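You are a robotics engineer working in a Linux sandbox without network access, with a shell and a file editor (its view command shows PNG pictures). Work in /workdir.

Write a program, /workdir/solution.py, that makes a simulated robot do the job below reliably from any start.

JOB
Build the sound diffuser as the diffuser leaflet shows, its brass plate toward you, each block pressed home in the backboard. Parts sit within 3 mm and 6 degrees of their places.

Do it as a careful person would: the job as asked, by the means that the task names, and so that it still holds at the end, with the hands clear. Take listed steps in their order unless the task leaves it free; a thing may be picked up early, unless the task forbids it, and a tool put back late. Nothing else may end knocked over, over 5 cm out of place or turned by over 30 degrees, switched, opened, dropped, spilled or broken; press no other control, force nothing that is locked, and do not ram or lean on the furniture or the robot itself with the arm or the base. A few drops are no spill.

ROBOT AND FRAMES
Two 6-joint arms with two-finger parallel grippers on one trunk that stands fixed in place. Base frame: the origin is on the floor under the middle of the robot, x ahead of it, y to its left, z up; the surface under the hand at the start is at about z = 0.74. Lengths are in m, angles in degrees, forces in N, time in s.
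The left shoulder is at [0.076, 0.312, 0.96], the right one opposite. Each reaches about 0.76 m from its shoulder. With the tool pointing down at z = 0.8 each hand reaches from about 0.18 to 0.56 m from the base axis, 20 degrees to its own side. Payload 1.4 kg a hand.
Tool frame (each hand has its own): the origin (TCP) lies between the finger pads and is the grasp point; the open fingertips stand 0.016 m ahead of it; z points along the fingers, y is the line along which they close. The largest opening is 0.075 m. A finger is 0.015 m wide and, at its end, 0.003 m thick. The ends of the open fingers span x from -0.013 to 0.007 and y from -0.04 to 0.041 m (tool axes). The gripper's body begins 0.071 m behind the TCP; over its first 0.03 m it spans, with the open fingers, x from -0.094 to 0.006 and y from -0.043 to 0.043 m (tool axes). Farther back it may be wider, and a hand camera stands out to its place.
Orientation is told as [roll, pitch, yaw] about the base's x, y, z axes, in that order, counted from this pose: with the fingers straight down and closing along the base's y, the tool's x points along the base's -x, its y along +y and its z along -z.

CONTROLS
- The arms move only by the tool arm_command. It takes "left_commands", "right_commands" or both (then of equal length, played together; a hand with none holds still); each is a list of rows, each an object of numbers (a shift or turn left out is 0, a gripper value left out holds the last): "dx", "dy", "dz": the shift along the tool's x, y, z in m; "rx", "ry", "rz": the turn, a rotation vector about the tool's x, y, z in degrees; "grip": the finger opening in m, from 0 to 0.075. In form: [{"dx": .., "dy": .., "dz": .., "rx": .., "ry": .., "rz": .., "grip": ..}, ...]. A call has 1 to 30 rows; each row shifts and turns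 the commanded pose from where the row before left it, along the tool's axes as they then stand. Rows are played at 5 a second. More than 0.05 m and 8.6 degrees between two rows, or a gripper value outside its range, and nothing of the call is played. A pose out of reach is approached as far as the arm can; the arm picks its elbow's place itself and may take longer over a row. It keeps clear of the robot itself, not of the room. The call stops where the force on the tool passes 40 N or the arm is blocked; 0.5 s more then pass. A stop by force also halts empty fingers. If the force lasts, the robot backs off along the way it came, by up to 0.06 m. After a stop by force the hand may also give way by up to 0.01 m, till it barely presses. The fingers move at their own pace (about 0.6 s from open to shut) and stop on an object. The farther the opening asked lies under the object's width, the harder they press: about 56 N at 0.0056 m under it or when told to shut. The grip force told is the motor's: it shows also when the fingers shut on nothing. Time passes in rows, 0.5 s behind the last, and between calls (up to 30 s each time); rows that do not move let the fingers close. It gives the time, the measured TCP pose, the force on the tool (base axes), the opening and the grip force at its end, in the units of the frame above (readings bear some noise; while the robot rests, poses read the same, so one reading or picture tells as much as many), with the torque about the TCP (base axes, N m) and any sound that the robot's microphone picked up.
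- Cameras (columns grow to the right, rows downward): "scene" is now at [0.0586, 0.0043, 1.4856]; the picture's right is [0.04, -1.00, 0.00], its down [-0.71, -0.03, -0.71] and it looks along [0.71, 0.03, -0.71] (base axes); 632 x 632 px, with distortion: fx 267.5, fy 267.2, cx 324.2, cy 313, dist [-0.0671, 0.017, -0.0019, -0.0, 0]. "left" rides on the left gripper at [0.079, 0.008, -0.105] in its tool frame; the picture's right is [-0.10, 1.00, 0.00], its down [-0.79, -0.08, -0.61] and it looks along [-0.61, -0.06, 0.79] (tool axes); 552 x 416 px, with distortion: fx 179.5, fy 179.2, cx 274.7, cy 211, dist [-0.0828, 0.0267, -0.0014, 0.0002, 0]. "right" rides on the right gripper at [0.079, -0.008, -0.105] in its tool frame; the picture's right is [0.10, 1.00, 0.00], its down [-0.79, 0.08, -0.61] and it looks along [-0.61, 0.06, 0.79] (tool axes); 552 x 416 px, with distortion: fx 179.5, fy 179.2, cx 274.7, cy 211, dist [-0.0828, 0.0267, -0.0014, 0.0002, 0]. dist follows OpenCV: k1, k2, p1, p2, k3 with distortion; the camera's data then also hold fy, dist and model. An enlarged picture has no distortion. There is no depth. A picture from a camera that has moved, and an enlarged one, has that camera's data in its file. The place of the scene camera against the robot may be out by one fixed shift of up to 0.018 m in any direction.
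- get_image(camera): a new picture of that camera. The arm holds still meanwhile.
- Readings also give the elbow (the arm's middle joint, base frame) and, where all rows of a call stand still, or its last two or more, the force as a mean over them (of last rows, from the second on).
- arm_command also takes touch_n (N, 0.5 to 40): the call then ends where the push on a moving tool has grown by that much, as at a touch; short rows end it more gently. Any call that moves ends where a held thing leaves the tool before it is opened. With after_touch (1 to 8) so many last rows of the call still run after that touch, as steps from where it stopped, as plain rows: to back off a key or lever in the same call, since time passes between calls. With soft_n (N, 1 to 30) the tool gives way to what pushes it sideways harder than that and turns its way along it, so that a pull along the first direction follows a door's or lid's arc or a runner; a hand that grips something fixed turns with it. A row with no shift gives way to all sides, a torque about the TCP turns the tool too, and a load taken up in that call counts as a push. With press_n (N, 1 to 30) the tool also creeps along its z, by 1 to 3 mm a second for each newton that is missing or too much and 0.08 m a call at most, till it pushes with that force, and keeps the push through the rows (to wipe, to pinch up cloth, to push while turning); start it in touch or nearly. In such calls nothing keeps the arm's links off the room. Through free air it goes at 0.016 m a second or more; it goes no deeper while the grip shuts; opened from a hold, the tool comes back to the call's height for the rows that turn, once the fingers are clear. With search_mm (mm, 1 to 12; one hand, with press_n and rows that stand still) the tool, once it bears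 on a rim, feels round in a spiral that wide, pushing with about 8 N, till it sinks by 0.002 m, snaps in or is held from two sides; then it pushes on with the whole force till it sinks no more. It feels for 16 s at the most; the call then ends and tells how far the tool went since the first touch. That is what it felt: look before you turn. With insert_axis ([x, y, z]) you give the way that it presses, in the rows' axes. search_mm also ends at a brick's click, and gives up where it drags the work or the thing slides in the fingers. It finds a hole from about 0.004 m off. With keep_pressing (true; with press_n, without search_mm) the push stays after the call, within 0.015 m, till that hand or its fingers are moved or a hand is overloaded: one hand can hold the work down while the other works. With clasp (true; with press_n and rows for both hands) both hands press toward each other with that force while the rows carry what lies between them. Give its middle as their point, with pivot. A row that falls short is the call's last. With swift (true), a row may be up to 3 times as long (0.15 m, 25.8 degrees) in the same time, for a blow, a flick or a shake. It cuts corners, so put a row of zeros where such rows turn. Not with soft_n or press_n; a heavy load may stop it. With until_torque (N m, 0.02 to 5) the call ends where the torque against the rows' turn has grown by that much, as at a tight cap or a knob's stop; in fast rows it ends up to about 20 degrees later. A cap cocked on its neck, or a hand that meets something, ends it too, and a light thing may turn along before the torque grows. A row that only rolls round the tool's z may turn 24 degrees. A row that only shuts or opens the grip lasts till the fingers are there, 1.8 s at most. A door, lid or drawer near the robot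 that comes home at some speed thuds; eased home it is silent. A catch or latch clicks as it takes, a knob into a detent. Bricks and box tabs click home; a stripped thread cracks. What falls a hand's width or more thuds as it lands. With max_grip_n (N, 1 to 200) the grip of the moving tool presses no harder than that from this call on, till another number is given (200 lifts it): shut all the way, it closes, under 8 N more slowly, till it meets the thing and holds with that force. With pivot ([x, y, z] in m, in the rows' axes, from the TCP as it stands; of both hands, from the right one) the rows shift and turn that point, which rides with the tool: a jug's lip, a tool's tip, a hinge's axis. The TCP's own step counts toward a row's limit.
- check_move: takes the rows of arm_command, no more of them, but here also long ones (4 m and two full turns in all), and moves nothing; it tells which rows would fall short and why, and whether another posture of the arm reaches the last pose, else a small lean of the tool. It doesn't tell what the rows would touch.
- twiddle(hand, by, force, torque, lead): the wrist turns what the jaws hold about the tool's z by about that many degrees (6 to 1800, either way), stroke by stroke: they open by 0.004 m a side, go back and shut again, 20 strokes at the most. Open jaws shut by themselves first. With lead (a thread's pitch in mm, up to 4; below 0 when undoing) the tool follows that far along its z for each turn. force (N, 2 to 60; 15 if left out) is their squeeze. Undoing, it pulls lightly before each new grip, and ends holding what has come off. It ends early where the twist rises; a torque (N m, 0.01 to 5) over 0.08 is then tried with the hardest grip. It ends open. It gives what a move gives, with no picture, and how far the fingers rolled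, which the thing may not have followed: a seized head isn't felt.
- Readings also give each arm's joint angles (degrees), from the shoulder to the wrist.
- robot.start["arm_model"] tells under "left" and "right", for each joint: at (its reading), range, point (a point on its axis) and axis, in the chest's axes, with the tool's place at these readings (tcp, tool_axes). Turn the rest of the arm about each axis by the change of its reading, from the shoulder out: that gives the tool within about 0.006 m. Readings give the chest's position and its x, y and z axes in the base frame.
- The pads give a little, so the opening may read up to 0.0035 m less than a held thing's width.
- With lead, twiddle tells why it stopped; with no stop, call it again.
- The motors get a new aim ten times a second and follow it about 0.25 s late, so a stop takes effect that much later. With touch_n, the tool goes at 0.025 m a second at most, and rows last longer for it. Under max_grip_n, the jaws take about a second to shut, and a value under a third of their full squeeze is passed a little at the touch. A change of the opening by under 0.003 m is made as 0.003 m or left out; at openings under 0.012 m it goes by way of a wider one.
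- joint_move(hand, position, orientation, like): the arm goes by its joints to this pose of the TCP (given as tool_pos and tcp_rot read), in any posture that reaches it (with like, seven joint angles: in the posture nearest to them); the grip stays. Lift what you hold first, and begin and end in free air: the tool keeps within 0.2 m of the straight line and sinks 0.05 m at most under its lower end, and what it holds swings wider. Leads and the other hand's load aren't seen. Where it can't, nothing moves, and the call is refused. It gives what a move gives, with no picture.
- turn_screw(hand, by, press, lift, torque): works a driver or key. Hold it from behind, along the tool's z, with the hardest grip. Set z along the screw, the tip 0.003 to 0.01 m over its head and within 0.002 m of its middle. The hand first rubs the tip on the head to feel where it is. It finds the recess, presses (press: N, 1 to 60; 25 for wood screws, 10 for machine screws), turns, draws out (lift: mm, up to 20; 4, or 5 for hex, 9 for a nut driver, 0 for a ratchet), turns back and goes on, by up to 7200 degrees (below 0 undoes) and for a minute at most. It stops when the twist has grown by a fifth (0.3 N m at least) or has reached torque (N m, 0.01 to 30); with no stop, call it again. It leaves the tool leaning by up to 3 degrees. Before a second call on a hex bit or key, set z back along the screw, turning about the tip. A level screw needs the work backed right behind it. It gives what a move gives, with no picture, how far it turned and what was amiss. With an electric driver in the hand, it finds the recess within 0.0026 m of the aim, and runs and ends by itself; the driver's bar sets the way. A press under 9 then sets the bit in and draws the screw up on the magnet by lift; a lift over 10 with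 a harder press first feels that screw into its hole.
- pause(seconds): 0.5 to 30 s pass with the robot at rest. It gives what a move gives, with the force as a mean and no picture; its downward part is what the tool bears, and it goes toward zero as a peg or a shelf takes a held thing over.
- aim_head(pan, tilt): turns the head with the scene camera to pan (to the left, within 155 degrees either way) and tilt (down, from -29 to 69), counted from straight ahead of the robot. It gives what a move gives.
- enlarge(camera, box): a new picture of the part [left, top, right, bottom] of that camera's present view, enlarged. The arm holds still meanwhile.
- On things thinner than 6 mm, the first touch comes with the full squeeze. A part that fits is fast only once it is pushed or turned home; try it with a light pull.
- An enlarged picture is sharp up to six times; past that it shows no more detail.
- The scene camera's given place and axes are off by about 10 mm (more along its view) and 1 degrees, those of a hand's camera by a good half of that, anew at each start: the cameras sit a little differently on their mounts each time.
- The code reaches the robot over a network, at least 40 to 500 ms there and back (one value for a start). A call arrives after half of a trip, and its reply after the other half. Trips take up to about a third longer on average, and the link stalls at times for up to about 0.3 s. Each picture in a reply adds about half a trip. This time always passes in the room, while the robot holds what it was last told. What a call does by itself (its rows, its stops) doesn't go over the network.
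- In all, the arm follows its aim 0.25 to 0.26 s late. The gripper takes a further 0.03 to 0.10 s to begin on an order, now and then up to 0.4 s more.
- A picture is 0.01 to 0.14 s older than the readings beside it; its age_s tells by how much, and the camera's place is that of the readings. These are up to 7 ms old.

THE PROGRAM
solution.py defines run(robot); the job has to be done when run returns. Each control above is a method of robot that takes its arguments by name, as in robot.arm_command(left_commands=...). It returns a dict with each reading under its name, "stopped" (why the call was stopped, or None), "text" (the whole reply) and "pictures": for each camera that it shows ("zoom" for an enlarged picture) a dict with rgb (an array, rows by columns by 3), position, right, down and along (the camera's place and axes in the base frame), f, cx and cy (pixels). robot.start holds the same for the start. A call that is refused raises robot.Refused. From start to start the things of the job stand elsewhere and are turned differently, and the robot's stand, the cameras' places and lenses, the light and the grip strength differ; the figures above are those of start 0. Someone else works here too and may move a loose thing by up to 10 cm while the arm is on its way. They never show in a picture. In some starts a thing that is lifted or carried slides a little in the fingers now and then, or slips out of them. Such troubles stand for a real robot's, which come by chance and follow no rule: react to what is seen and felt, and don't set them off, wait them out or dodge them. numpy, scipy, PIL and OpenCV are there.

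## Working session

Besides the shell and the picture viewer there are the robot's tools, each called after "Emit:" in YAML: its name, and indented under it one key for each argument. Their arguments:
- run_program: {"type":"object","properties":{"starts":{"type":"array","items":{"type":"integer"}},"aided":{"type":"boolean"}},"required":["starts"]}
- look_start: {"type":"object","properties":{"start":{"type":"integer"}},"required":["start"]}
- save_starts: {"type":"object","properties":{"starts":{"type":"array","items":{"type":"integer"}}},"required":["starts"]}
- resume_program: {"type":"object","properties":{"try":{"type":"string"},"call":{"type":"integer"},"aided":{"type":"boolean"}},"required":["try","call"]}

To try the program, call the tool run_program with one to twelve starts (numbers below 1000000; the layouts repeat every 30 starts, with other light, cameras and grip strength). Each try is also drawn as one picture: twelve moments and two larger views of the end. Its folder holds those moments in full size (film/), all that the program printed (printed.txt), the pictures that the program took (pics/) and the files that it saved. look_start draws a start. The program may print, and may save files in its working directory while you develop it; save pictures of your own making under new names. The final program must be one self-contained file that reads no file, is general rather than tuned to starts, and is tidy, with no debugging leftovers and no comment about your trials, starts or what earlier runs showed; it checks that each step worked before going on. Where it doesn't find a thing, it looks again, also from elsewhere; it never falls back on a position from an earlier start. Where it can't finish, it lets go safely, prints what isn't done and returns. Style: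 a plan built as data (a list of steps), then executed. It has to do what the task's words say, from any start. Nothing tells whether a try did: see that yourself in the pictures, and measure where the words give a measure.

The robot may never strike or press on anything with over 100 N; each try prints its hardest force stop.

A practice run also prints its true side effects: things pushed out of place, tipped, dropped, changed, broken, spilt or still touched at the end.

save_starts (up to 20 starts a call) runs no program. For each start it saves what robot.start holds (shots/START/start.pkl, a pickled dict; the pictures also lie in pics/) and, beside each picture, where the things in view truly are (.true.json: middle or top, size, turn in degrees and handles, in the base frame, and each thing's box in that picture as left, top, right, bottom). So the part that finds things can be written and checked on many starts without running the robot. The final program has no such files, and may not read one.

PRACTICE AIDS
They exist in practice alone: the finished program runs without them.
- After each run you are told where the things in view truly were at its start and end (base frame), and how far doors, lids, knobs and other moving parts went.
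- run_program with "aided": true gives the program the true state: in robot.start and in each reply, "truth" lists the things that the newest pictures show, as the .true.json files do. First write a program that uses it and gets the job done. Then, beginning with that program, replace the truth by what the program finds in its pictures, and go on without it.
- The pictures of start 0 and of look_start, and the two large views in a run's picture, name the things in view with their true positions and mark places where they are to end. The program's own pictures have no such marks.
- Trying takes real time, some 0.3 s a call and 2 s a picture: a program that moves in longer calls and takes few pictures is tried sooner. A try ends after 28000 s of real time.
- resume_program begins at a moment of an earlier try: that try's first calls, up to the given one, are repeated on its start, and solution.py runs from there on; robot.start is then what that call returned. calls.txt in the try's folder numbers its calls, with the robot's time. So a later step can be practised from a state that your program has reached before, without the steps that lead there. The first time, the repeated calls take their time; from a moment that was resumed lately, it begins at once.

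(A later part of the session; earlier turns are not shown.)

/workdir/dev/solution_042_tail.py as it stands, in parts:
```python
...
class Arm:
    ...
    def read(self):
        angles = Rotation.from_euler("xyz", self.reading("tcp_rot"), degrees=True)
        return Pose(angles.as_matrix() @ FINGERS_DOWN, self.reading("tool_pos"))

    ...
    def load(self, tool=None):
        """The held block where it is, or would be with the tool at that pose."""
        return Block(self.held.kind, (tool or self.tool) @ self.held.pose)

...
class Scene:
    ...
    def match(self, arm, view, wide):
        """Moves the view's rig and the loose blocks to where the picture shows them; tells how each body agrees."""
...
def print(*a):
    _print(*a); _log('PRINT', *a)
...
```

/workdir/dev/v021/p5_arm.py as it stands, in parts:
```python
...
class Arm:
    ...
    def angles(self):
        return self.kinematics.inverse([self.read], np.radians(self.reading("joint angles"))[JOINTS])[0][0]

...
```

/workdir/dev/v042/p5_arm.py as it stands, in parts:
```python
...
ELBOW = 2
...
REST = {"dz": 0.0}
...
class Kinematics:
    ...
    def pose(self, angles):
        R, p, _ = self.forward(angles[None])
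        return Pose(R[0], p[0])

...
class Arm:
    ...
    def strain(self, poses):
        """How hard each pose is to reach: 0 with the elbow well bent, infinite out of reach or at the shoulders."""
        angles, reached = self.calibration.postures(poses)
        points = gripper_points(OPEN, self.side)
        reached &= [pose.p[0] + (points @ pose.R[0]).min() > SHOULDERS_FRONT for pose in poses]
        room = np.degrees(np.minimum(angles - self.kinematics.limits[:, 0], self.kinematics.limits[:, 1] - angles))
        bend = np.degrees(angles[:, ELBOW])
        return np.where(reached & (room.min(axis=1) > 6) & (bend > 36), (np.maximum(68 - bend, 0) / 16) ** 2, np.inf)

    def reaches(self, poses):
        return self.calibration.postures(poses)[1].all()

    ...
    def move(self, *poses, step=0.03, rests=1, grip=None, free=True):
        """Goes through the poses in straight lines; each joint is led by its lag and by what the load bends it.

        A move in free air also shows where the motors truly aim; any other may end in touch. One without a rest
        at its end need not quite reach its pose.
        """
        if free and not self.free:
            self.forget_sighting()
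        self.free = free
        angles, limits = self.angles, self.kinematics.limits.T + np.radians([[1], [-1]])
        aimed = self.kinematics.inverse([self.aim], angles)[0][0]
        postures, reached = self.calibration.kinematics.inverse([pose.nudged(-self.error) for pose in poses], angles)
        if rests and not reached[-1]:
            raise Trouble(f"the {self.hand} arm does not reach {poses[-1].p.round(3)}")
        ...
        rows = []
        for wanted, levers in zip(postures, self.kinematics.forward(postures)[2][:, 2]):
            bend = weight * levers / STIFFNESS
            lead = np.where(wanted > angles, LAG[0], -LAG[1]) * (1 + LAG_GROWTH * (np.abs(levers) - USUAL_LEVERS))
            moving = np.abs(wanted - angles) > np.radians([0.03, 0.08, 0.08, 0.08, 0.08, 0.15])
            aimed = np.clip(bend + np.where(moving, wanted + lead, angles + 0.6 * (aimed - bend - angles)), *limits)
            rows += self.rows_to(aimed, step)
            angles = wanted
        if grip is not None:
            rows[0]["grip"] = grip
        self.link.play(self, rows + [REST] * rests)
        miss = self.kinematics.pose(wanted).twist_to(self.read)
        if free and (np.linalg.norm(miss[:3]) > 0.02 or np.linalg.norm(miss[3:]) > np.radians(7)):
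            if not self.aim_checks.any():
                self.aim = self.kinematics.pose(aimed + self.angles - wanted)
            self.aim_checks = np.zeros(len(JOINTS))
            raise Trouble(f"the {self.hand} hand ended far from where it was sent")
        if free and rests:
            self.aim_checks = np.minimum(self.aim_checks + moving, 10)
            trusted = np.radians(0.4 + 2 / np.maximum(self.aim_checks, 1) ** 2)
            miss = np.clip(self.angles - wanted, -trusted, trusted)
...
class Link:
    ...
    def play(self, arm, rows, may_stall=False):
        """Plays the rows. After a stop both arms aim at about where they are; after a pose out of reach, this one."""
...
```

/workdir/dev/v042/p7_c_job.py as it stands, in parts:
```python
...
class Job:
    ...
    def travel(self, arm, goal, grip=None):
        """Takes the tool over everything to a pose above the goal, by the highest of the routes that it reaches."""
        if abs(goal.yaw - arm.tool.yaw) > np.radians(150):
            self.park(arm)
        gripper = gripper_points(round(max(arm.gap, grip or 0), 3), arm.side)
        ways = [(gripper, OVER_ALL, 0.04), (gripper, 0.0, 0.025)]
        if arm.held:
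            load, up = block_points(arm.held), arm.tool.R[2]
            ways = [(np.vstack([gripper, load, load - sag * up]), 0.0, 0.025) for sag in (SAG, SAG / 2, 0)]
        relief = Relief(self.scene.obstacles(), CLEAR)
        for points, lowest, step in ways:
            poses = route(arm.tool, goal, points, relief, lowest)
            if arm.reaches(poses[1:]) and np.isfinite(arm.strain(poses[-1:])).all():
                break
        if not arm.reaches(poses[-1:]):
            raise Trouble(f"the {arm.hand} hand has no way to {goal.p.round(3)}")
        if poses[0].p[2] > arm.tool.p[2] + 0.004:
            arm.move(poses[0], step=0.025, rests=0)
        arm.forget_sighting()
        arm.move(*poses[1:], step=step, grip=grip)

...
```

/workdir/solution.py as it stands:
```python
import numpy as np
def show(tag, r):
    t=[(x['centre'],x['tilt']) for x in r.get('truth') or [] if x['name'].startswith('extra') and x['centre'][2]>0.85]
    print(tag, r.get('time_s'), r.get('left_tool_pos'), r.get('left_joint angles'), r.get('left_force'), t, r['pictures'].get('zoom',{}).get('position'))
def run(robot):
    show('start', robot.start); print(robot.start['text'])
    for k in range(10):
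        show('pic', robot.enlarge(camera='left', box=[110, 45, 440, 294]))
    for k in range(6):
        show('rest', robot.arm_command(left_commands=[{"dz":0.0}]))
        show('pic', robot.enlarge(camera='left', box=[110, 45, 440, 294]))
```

```bash
cd /workdir/dev; export OMP_NUM_THREADS=1 OPENBLAS_NUM_THREADS=1; cp solution_042_tail.py ../solution.py; cat > inn.py <<'E'
import pickle,glob,sys,re,numpy as np
np.set_printoptions(precision=1, suppress=True, linewidth=200)
rows=[]
def vec(s): return np.array([float(x) for x in s.split()])
for d in sorted(glob.glob(sys.argv[1] if len(sys.argv)>1 else '../runs/0[34]*_start*')):
    try: M=pickle.load(open(d+'/moves.pkl','rb')); L=open(d+'/log.txt').read().split('\n')
    except Exception as e: continue
    byn={m['n']:m for m in M}
    prev=None
    for l in L:
        m=re.match(r'\[\s*(\d+)\s+[\d.]+\]\s+(move|look) (\w+).*held off \[([^\]]*)\].*tcp-in-block \[([^\]]*)\]',l)
        if not m:
            if 'LOAD' not in l: prev=None
            continue
        n=int(m[1])
        if m[2]=='move': prev=(n,vec(m[4]),vec(m[5]))
        elif prev and n==prev[0]+1 and prev[0] in byn and np.linalg.norm(vec(m[5])-prev[2])<3:
            mv=byn[prev[0]]
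            rows.append((d.split('/')[-1],n,m[3],mv['held'],mv['count'],np.degrees(mv['before'])[2].round(1),np.degrees(mv['after']),np.degrees(mv['aimed'])[2].round(1),vec(m[4])-prev[1], mv['miss']*1e3)); prev=None
el=np.array([r[6][2] for r in rows]); dd=np.array([np.linalg.norm(r[8]) for r in rows])
for lo in range(25,100,5):
    k=(el>=lo)&(el<lo+5)
    if k.any(): print(lo,k.sum(),'med',np.median(dd[k]).round(1),'p90',np.percentile(dd[k],90).round(1),'max',dd[k].max().round(1))
for r in sorted(rows,key=lambda r:-np.linalg.norm(r[8]))[:45]: print(*r)
E
python3 inn.py
```

```text
35 18 med 2.3 p90 23.6 max 40.5
40 54 med 2.9 p90 4.9 max 24.2
45 269 med 2.4 p90 4.3 max 19.3
50 628 med 2.3 p90 4.1 max 10.7
55 985 med 2.0 p90 3.4 max 9.0
60 1318 med 1.8 p90 3.1 max 9.2
65 1321 med 1.5 p90 2.8 max 5.3
70 1027 med 1.4 p90 2.6 max 5.3
75 381 med 1.3 p90 2.6 max 4.1
80 208 med 1.5 p90 2.9 max 4.0
85 305 med 1.3 p90 2.6 max 4.0
90 274 med 1.0 p90 2.4 max 3.7
95 86 med 1.6 p90 2.8 max 3.3
042_start108 377 left extra tall 10 139.3 [ 39.6  54.   35.5  50.2 112.1  34.3] 34.4 [-18.4  17.5 -31.6] [ 0.8 -3.9  6.2]
042_start108 386 left extra tall 10 138.9 [ 39.8  53.3  39.   48.8 112.4  34.3] 34.9 [-11.7  12.5 -18.4] [-3.6 -1.6 -5.3]
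042_start108 389 left extra tall 1 35.1 [ 39.5  51.7  43.1  42.8 112.6  34.2] 42.5 [  9.6 -11.4  19.1] [-0.8  2.3  2.5]
042_start108 362 left extra tall 6 110.7 [ 40.5  52.3  39.8  48.8 113.8  34. ] 36.0 [-11.   11.7 -16.3] [-3.7 -2.4 -5. ]
042_start108 364 left extra tall 1 38.8 [ 39.9  51.2  45.   41.4 113.   34.4] 45.6 [  6.8 -10.3  14.8] [-1.4 -0.7  0.8]
033_start48 280 left extra tall 5 111.3 [ 40.   52.9  41.9  46.2 113.   32.6] 37.7 [ -7.    7.2 -12.1] [-2.9 -0.5 -8. ]
030_start29 269 left extra tall 1 41.7 [ 39.1  52.8  50.4  39.2 114.5  26.5] 50.1 [ 2.8 -7.   7.6] [-2.7  2.9 -8.5]
033_start48 283 left extra tall 1 38.0 [ 39.7  54.9  40.3  45.  113.2  33.8] 41.2 [ 2.7 -5.4  8.2] [-0.1  0.3 -7.3]
041_start99 376 left extra tall 1 54.8 [ 37.6  37.4  64.   43.3 111.1  29.7] 64.4 [ 3.  -5.7  6.6] [-4.4 -0.5 -6.3]
040_start90 322 left extra tall 1 43.0 [ 40.   52.   51.8  37.3 116.7  29.2] 53.3 [ 3.4 -5.3  6.4] [ -2.5   1.5 -10. ]
041_start96 264 left extra tall 1 49.5 [ 40.4  48.2  57.6  33.5 115.8  33.4] 57.9 [ 1.8 -6.1  6.3] [-3.9  1.6 -7.6]
042_start114 316 left extra tall 1 37.8 [ 38.5  55.2  46.   43.6 115.1  30.4] 46.7 [ 4.  -6.1  4.6] [-3.7  1.5 -5.7]
038_start71 264 left extra tall 1 46.0 [ 38.3  50.6  53.3  37.6 114.3  34.5] 54.2 [ 1.8 -5.8  6. ] [-0.7  3.6 -6.2]
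030_start31 279 left extra tall 1 39.1 [ 38.   53.6  47.   40.9 114.5  30.7] 47.8 [ 4.2 -2.4  6.8] [-1.4  0.4 -3.9]
040_start89 277 left extra tall 1 48.7 [ 38.9  52.6  53.7  33.6 115.   26.1] 54.8 [ 3.9 -2.9  6.4] [-1.3  1.3  1.5]
030_start33 277 left extra tall 1 51.3 [ 41.1  52.5  54.3  32.8 120.9  28.3] 54.3 [ 3.6 -3.7  6. ] [-1.8  2.3 -1.8]
042_start110 294 left extra tall 1 42.4 [ 40.2  50.9  49.   40.9 116.8  29.9] 49.6 [ 1.2 -5.2  5.6] [-2.3  1.5 -8.2]
036_start65 285 left extra tall 1 45.2 [ 39.6  51.   52.5  37.4 116.4  30.2] 53.6 [ 1.7 -5.   5.5] [-1.2  3.2 -6. ]
030_start29 292 left extra tall 1 40.1 [ 36.7  44.4  50.1  55.8 108.3  27.6] 50.9 [ 2.2 -4.8  5.5] [-2.9  0.3 -6. ]
033_start49 280 left extra tall 1 39.2 [ 38.5  54.9  46.4  42.4 115.   28.7] 47.7 [ 3.4 -4.4  5.2] [-1.2  1.6 -7.4]
038_start75 306 left extra tall 1 48.1 [ 36.4  42.1  55.5  50.7 111.2  28.7] 56.2 [ 2.4 -4.9  5.1] [-2.5 -0.1 -5.4]
036_start60 375 left extra tall 1 45.3 [ 37.1  43.3  51.3  53.7 110.5  29.9] 50.5 [ 3.6 -2.1  5.8] [-2.7  0.8 -9.3]
040_start86 304 left extra tall 1 38.0 [ 36.9  44.9  47.8  57.6 110.3  35.6] 48.2 [ 3.  -4.5  4.6] [-2.   2.2 -7.7]
036_start66 384 left extra tall 1 49.3 [ 37.7  40.9  55.9  50.7 110.5  33.3] 56.3 [-4.4  1.6 -5. ] [-2.7  0.4 -7.8]
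030_start28 379 left extra tall 1 48.9 [ 36.6  39.9  55.4  49.9 108.2  34.9] 55.5 [ 3.9 -2.9  4.7] [-2.6  0.6 -5.8]
036_start66 338 left extra tall 5 84.9 [ 40.1  53.9  40.8  47.8 113.7  33.6] 37.8 [-3.3  1.3 -5.6] [-2.7 -2.  -1.7]
042_start115 364 left extra tall 1 56.8 [ 37.4  38.   61.   45.6 113.1  30.9] 61.3 [ 3.4 -2.6  5. ] [-2.   1.3 -1.9]
033_start48 43 left short 8 133.4 [ 45.4  59.6  51.9  35.8 112.9  39.5] 51.9 [-0.4  4.7 -4.5] [-0.5 -2.  -3.2]
033_start51 354 left extra tall 1 46.0 [ 35.9  43.5  54.   51.9 110.7  27.4] 54.1 [ 2.8 -3.8  4.4] [-1.8  3.  -7.6]
041_start96 166 left tall 1 51.9 [ 30.1  48.2  57.3  43.3 104.3  28.5] 58.5 [-3.4 -1.7 -5.1] [ 0.2 -0.1 -0.9]
042_start117 309 left extra tall 1 34.8 [ 38.3  55.2  45.1  44.6 116.   33.3] 45.7 [ 1.8 -4.1  4.5] [-1.7  3.4 -9. ]
042_start114 345 left extra tall 1 44.2 [ 37.   41.9  52.5  54.1 112.3  30.7] 52.7 [ 4.  -3.1  3.8] [-2.5  0.9 -5.2]
040_start92 44 left short 10 133.6 [ 45.8  59.5  54.1  33.5 118.5  37.7] 52.2 [-0.5  2.9 -5.5] [-0.9 -2.6  2.9]
036_start66 386 left extra tall 1 55.4 [ 37.7  40.1  61.1  43.9 111.1  33.3] 61.5 [ 3.7 -2.9  4.1] [-1.   0.4 -3.1]
030_start34 351 left extra tall 1 46.7 [ 38.2  40.2  54.4  51.3 111.4  35.6] 54.9 [ 1.8 -5.   3.2] [-2.8  0.4 -4.5]
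040_start85 294 left extra tall 1 53.9 [ 37.5  39.2  60.6  46.  112.7  29.3] 60.6 [ 1.9 -4.2  4.1] [-2.3  2.4 -6.9]
040_start86 273 left extra tall 1 45.3 [ 39.7  51.2  51.7  38.7 116.4  35. ] 51.4 [ 1.  -4.7  3.8] [-3.5  2.5 -7. ]
033_start49 303 left extra tall 1 48.9 [ 36.8  41.2  57.   49.2 111.6  28.9] 57.9 [ 2.5 -3.8  4.1] [-1.3  0.7 -5.2]
036_start65 308 left extra tall 1 54.8 [ 38.1  37.2  63.6  44.  113.1  30.2] 63.8 [ 1.6 -4.7  3.5] [-2.7  2.5 -6.9]
033_start49 336 right extra tall 1 51.5 [21.6 41.3 58.8 60.2 98.1 24.2] 58.6 [3.9 3.3 3.2] [-2.1 -0.9 -4.9]
042_start117 311 left extra tall 1 44.7 [ 38.3  53.8  48.8  39.8 116.2  33.4] 50.0 [ 2.9 -1.9  4.9] [ 0.1 -0.9 -2. ]
040_start91 202 right tall 1 57.0 [ 21.6  45.4  62.9  47.1 100.8  19.6] 62.7 [3.4 4.  2.8] [-4.8 -1.8 -5.3]
038_start80 358 left extra tall 1 49.2 [ 39.9  52.   51.4  36.2 117.5  31.5] 53.3 [ 1.5 -0.8  5.7] [-1.9 -1.2 14.2]
038_start78 277 left extra tall 6 112.3 [ 40.4  51.7  43.8  45.5 113.6  33.3] 41.5 [-0.7  2.8 -5.2] [-3.  -0.7 -3.7]
033_start52 301 left extra tall 1 51.6 [ 37.7  40.9  58.3  48.1 113.2  27.6] 58.8 [ 2.9 -4.   3.2] [-2.  -0.4 -6.6]
```

```bash
cd /workdir; grep -h "choose ('extra tall', (0, 2))" runs/0[34]*_start*/log.txt | grep "near None" | sed -E 's/.*s (left|right) .*slant ([0-9]+).*tib \[([^]]*)\].*/\1 \2 \3/' | sort | uniq -c; grep -h "choose" runs/0[34]*_start*/log.txt | grep "near None" | sed -E "s/.*choose \('([a-z ]+)', \(([0-9]), ([0-9])\)\).*s (left|right) .*slant ([0-9]+).*/\1 \2\3 \4 \5/" | sort | uniq -c; cat dev/m1.py
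```

```text
      8 left 40 -5.  0. 90.
     66 left 45 -5.  0. 90.
     27 left 50 -5.  0. 90.
      5 right 35 -5.  0. 90.
      1 right 40 -5.  0. 90.
      8 extra tall 02 left 40
     66 extra tall 02 left 45
     27 extra tall 02 left 50
      5 extra tall 02 right 35
      1 extra tall 02 right 40
     25 extra tall 11 left 35
     72 extra tall 11 left 40
      1 extra tall 11 left 50
     87 extra tall 14 right 25
      4 extra tall 14 right 30
      7 medium 03 right 25
    108 medium 03 right 30
      4 medium 03 right 35
      1 medium 03 right 40
      1 medium 03 right 45
     24 medium 10 left 20
     72 medium 10 left 25
      1 medium 22 left 45
    100 medium 22 right 20
      3 medium 22 right 25
      1 short 01 left 30
    121 short 01 left 35
     22 short 13 left 35
     66 short 13 left 40
     18 short 13 left 45
      2 short 13 right 20
      5 short 13 right 30
     64 short 20 left 20
     16 short 20 left 25
     17 short 20 left 30
      9 short 20 left 35
      1 short 20 right 30
      1 short 24 left 35
      2 short 24 left 40
      1 short 24 left 45
      1 short 24 left 50
     39 short 24 right 20
      3 short 24 right 25
     61 short 24 right 30
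     56 tall 00 left 30
     45 tall 00 left 35
     97 tall 04 right 30
      3 tall 04 right 35
      5 tall 21 left 30
     91 tall 21 right 30
      8 tall 23 right 20
     88 tall 23 right 30
"""offline planner scenarios"""
from g1 import *
_base=[None]
def nominal(seed=None):
    if _base[0] is None: _base[0]=fresh(7)[0]
    job=Job(Fake(7,[])); sc=job.scene; b=_base[0].scene; W=Pose(np.eye(3),np.r_[np.array([.52,-.035])-b.board.pose.p[:2],0])
    sc.design=b.design; sc.leaflet=Box(W@b.leaflet.pose,b.leaflet.low,b.leaflet.high)
    sc.board=Board(upright(.52,-.035,.772,0),b.design); sc.tray=Tray(upright(.56,-.035,.75,0))
    sc.loose=[Block(k,upright(x,y,.762,np.radians(yaw+90))) for k,x,y,yaw in TRUE]
    for bl in sc.loose: bl.examined=True
    return job
def B(b): return f"{b.kind[0]}({b.middle[0]*1e3:.0f},{b.middle[1]*1e3:.0f})"+('' if b.standing else f" lying z={np.round(b.pose.R[:,2],2).tolist()}")
def T(t): return f"yaw {np.degrees(t.yaw):.0f} slant {slant(t):.0f}{'-' if t.R[0,2]<0 else ''}"
def simulate(job,steps=None,verbose=True,disturb=None):
    sc=job.scene; pl=job.planner; moves=0; worst=0; out=[]
    order=[(kind,cell) for kind in HEIGHTS for cell in sorted(sc.design) if sc.design[cell]==kind]
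    for n,(kind,cell) in enumerate(order[:steps]):
        if cell in sc.board.seated: continue
        for it in range(8):
            t0=time.process_time(); take=pl.next_take(kind,cell); dt=time.process_time()-t0; worst=max(worst,dt)
            if not take: out.append(f'  {n} {kind} {cell} NO TAKE {dt:.1f}s'); return False,moves,worst,out
            line=f'  {n} {kind} {cell} {take.arm.hand} {B(take.block)} {T(take.tool)} open {take.opening} cost {take.cost:.1f} {dt:.1f}s'
            sc.loose.remove(take.block)
            if take.near is None:
                sc.board.seated[cell]=kind
                if verbose or take.cost>9: out.append(line)
                break
            arm=take.arm; arm.held=Block(take.block.kind,squared_up(take.grip.inverse())); arm.angles=arm.kinematics.inverse([take.tool])[0][0]
            t0=time.process_time()
            try: place=pl.place_for(arm,take.near)
            except Trouble as t: out.append(line+' -> '+str(t)); return False,moves,worst,out
            nb=Block(take.block.kind,place.rest); nb.put_down=nb.examined=True; sc.loose.append(nb); moves+=1
            out.append(line+f' -> {B(nb)} {T(place.release@arm.held.pose.inverse())} cost {place.cost:.1f} {time.process_time()-t0:.1f}s'); arm.held=None
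        else: out.append('  LOOP'); return False,moves,worst,out
    return True,moves,worst,out
if __name__=='__main__':
    job=nominal(); r=simulate(job); print(r[:3]); print('\n'.join(r[3]))
    for arm in job.arms:
        for name,p in (('park',leaning([0.30, 0.40 * arm.side, 1.0], 25)),('c1',leaning([.423-.15,.22*arm.side,OVER_ALL],0)),('c2',leaning([.423-.18,.28*arm.side,OVER_ALL],0)),('c3',leaning([.423-.2,.16*arm.side,OVER_ALL],0)),('c4',leaning([.423-.05,-.035+.17*arm.side,OVER_ALL+.03],10))):
            print(arm.hand,name,arm.strain([p]),Relief([ROBOT_BODY],CLEAR).lift(p.apply(gripper_points(.075,arm.side))))
```

```bash
cd /workdir/dev; export OMP_NUM_THREADS=1 OPENBLAS_NUM_THREADS=1; python3 - <<'E'
import re
p='p5_arm.py'; s=open(p).read()
s=s.replace('''        bend = np.degrees(angles[:, ELBOW])
        return np.where(reached & (room.min(axis=1) > 6) & (bend > 36), (np.maximum(68 - bend, 0) / 16) ** 2, np.inf)
''','''        bend = np.degrees(angles[:, ELBOW])
        strain = (np.maximum(68 - bend, 0) / 16) ** 2 + (np.maximum(46 - bend, 0) / 3) ** 2
        return np.where(reached & (room.min(axis=1) > 6) & (bend > 36), strain, np.inf)
''')
s=s.replace('''        at its end need not quite reach its pose.
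''','''        at its end need not quite reach its pose. A stretched arm is given longer to come to rest.
''')
s=s.replace('''        if grip is not None:
            rows[0]["grip"] = grip
        self.link.play(self, rows + [REST] * rests)
''','''        if grip is not None:
            rows[0]["grip"] = grip
        stretched = min(self.angles[ELBOW], wanted[ELBOW]) < np.radians(54)
        self.link.play(self, rows + [REST] * rests * (5 if stretched else 1))
''')
open(p,'w').write(s)
p='p7_c_job.py'; s=open(p).read()
s=s.replace("if arm.reaches(poses[1:]) and np.isfinite(arm.strain(poses[-1:])).all():","if arm.reaches(poses[1:]) and arm.strain(poses[-1:])[0] < 5:")
open(p,'w').write(s)
E
grep -n "rests=" p*.py; ./build.sh tail.py; python3 m1.py
```

```text
p5_arm.py:168:    def move(self, *poses, step=0.03, rests=1, grip=None, free=True):
p5_arm.py:207:    def push(self, point, *forces, step=0.015, rests=1):
p5_arm.py:219:        self.push(self.tool.p, np.zeros(3), step=0.03, rests=0)
p7_c_job.py:43:            arm.move(poses[0], step=0.025, rests=0)
p7_c_job.py:234:            arm.push(arm.load().pose.p, *np.outer([force, force, force, 4], way), step=0.022, rests=0)
(True, 0, 0.3792017990000005)
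  0 short (0, 1) left s(610,145) yaw -5 slant 35 open 0.052 cost 7.5 0.3s
  1 short (1, 3) left s(530,145) yaw 2 slant 40 open 0.052 cost 5.8 0.2s
  2 short (2, 0) left s(450,220) yaw -3 slant 30 open 0.052 cost 1.8 0.2s
  3 short (2, 4) right s(450,-215) yaw 1 slant 30 open 0.052 cost 1.8 0.1s
  4 medium (0, 3) right m(610,-215) yaw -6 slant 30 open 0.052 cost 0.1 0.3s
  5 medium (1, 0) left m(450,145) yaw 7 slant 25 open 0.052 cost -0.7 0.2s
  6 medium (2, 2) right m(530,-215) yaw -1 slant 20 open 0.052 cost -1.0 0.1s
  7 tall (0, 0) left t(510,295) yaw -0 slant 35 open 0.052 cost 1.5 0.4s
  8 tall (0, 4) right t(450,-290) yaw -4 slant 30 open 0.052 cost 0.9 0.3s
  9 tall (2, 1) right t(610,-290) yaw -3 slant 30 open 0.052 cost 0.9 0.2s
  10 tall (2, 3) right t(530,-290) yaw -7 slant 30 open 0.052 cost 0.9 0.2s
  11 extra tall (0, 2) left e(610,220) yaw 2 slant 45 open 0.052 cost 7.6 0.3s
  12 extra tall (1, 1) left e(530,220) yaw 4 slant 40 open 0.052 cost 3.5 0.2s
  13 extra tall (1, 4) right e(510,-365) yaw 7 slant 25 open 0.052 cost -0.5 0.2s
left park [0.] -0.1804535758811765
left c1 [0.] -0.12499998235702514
left c2 [0.] -0.12499998235702514
left c3 [inf] -0.12499998235702514
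left c4 [0.] -0.1550427228488923
right park [0.] -0.1804535758811765
right c1 [0.] -0.12499998235702514
right c2 [0.] -0.12499998235702514
right c3 [inf] -0.12499998235702514
right c4 [0.] -0.1550427228488923
```

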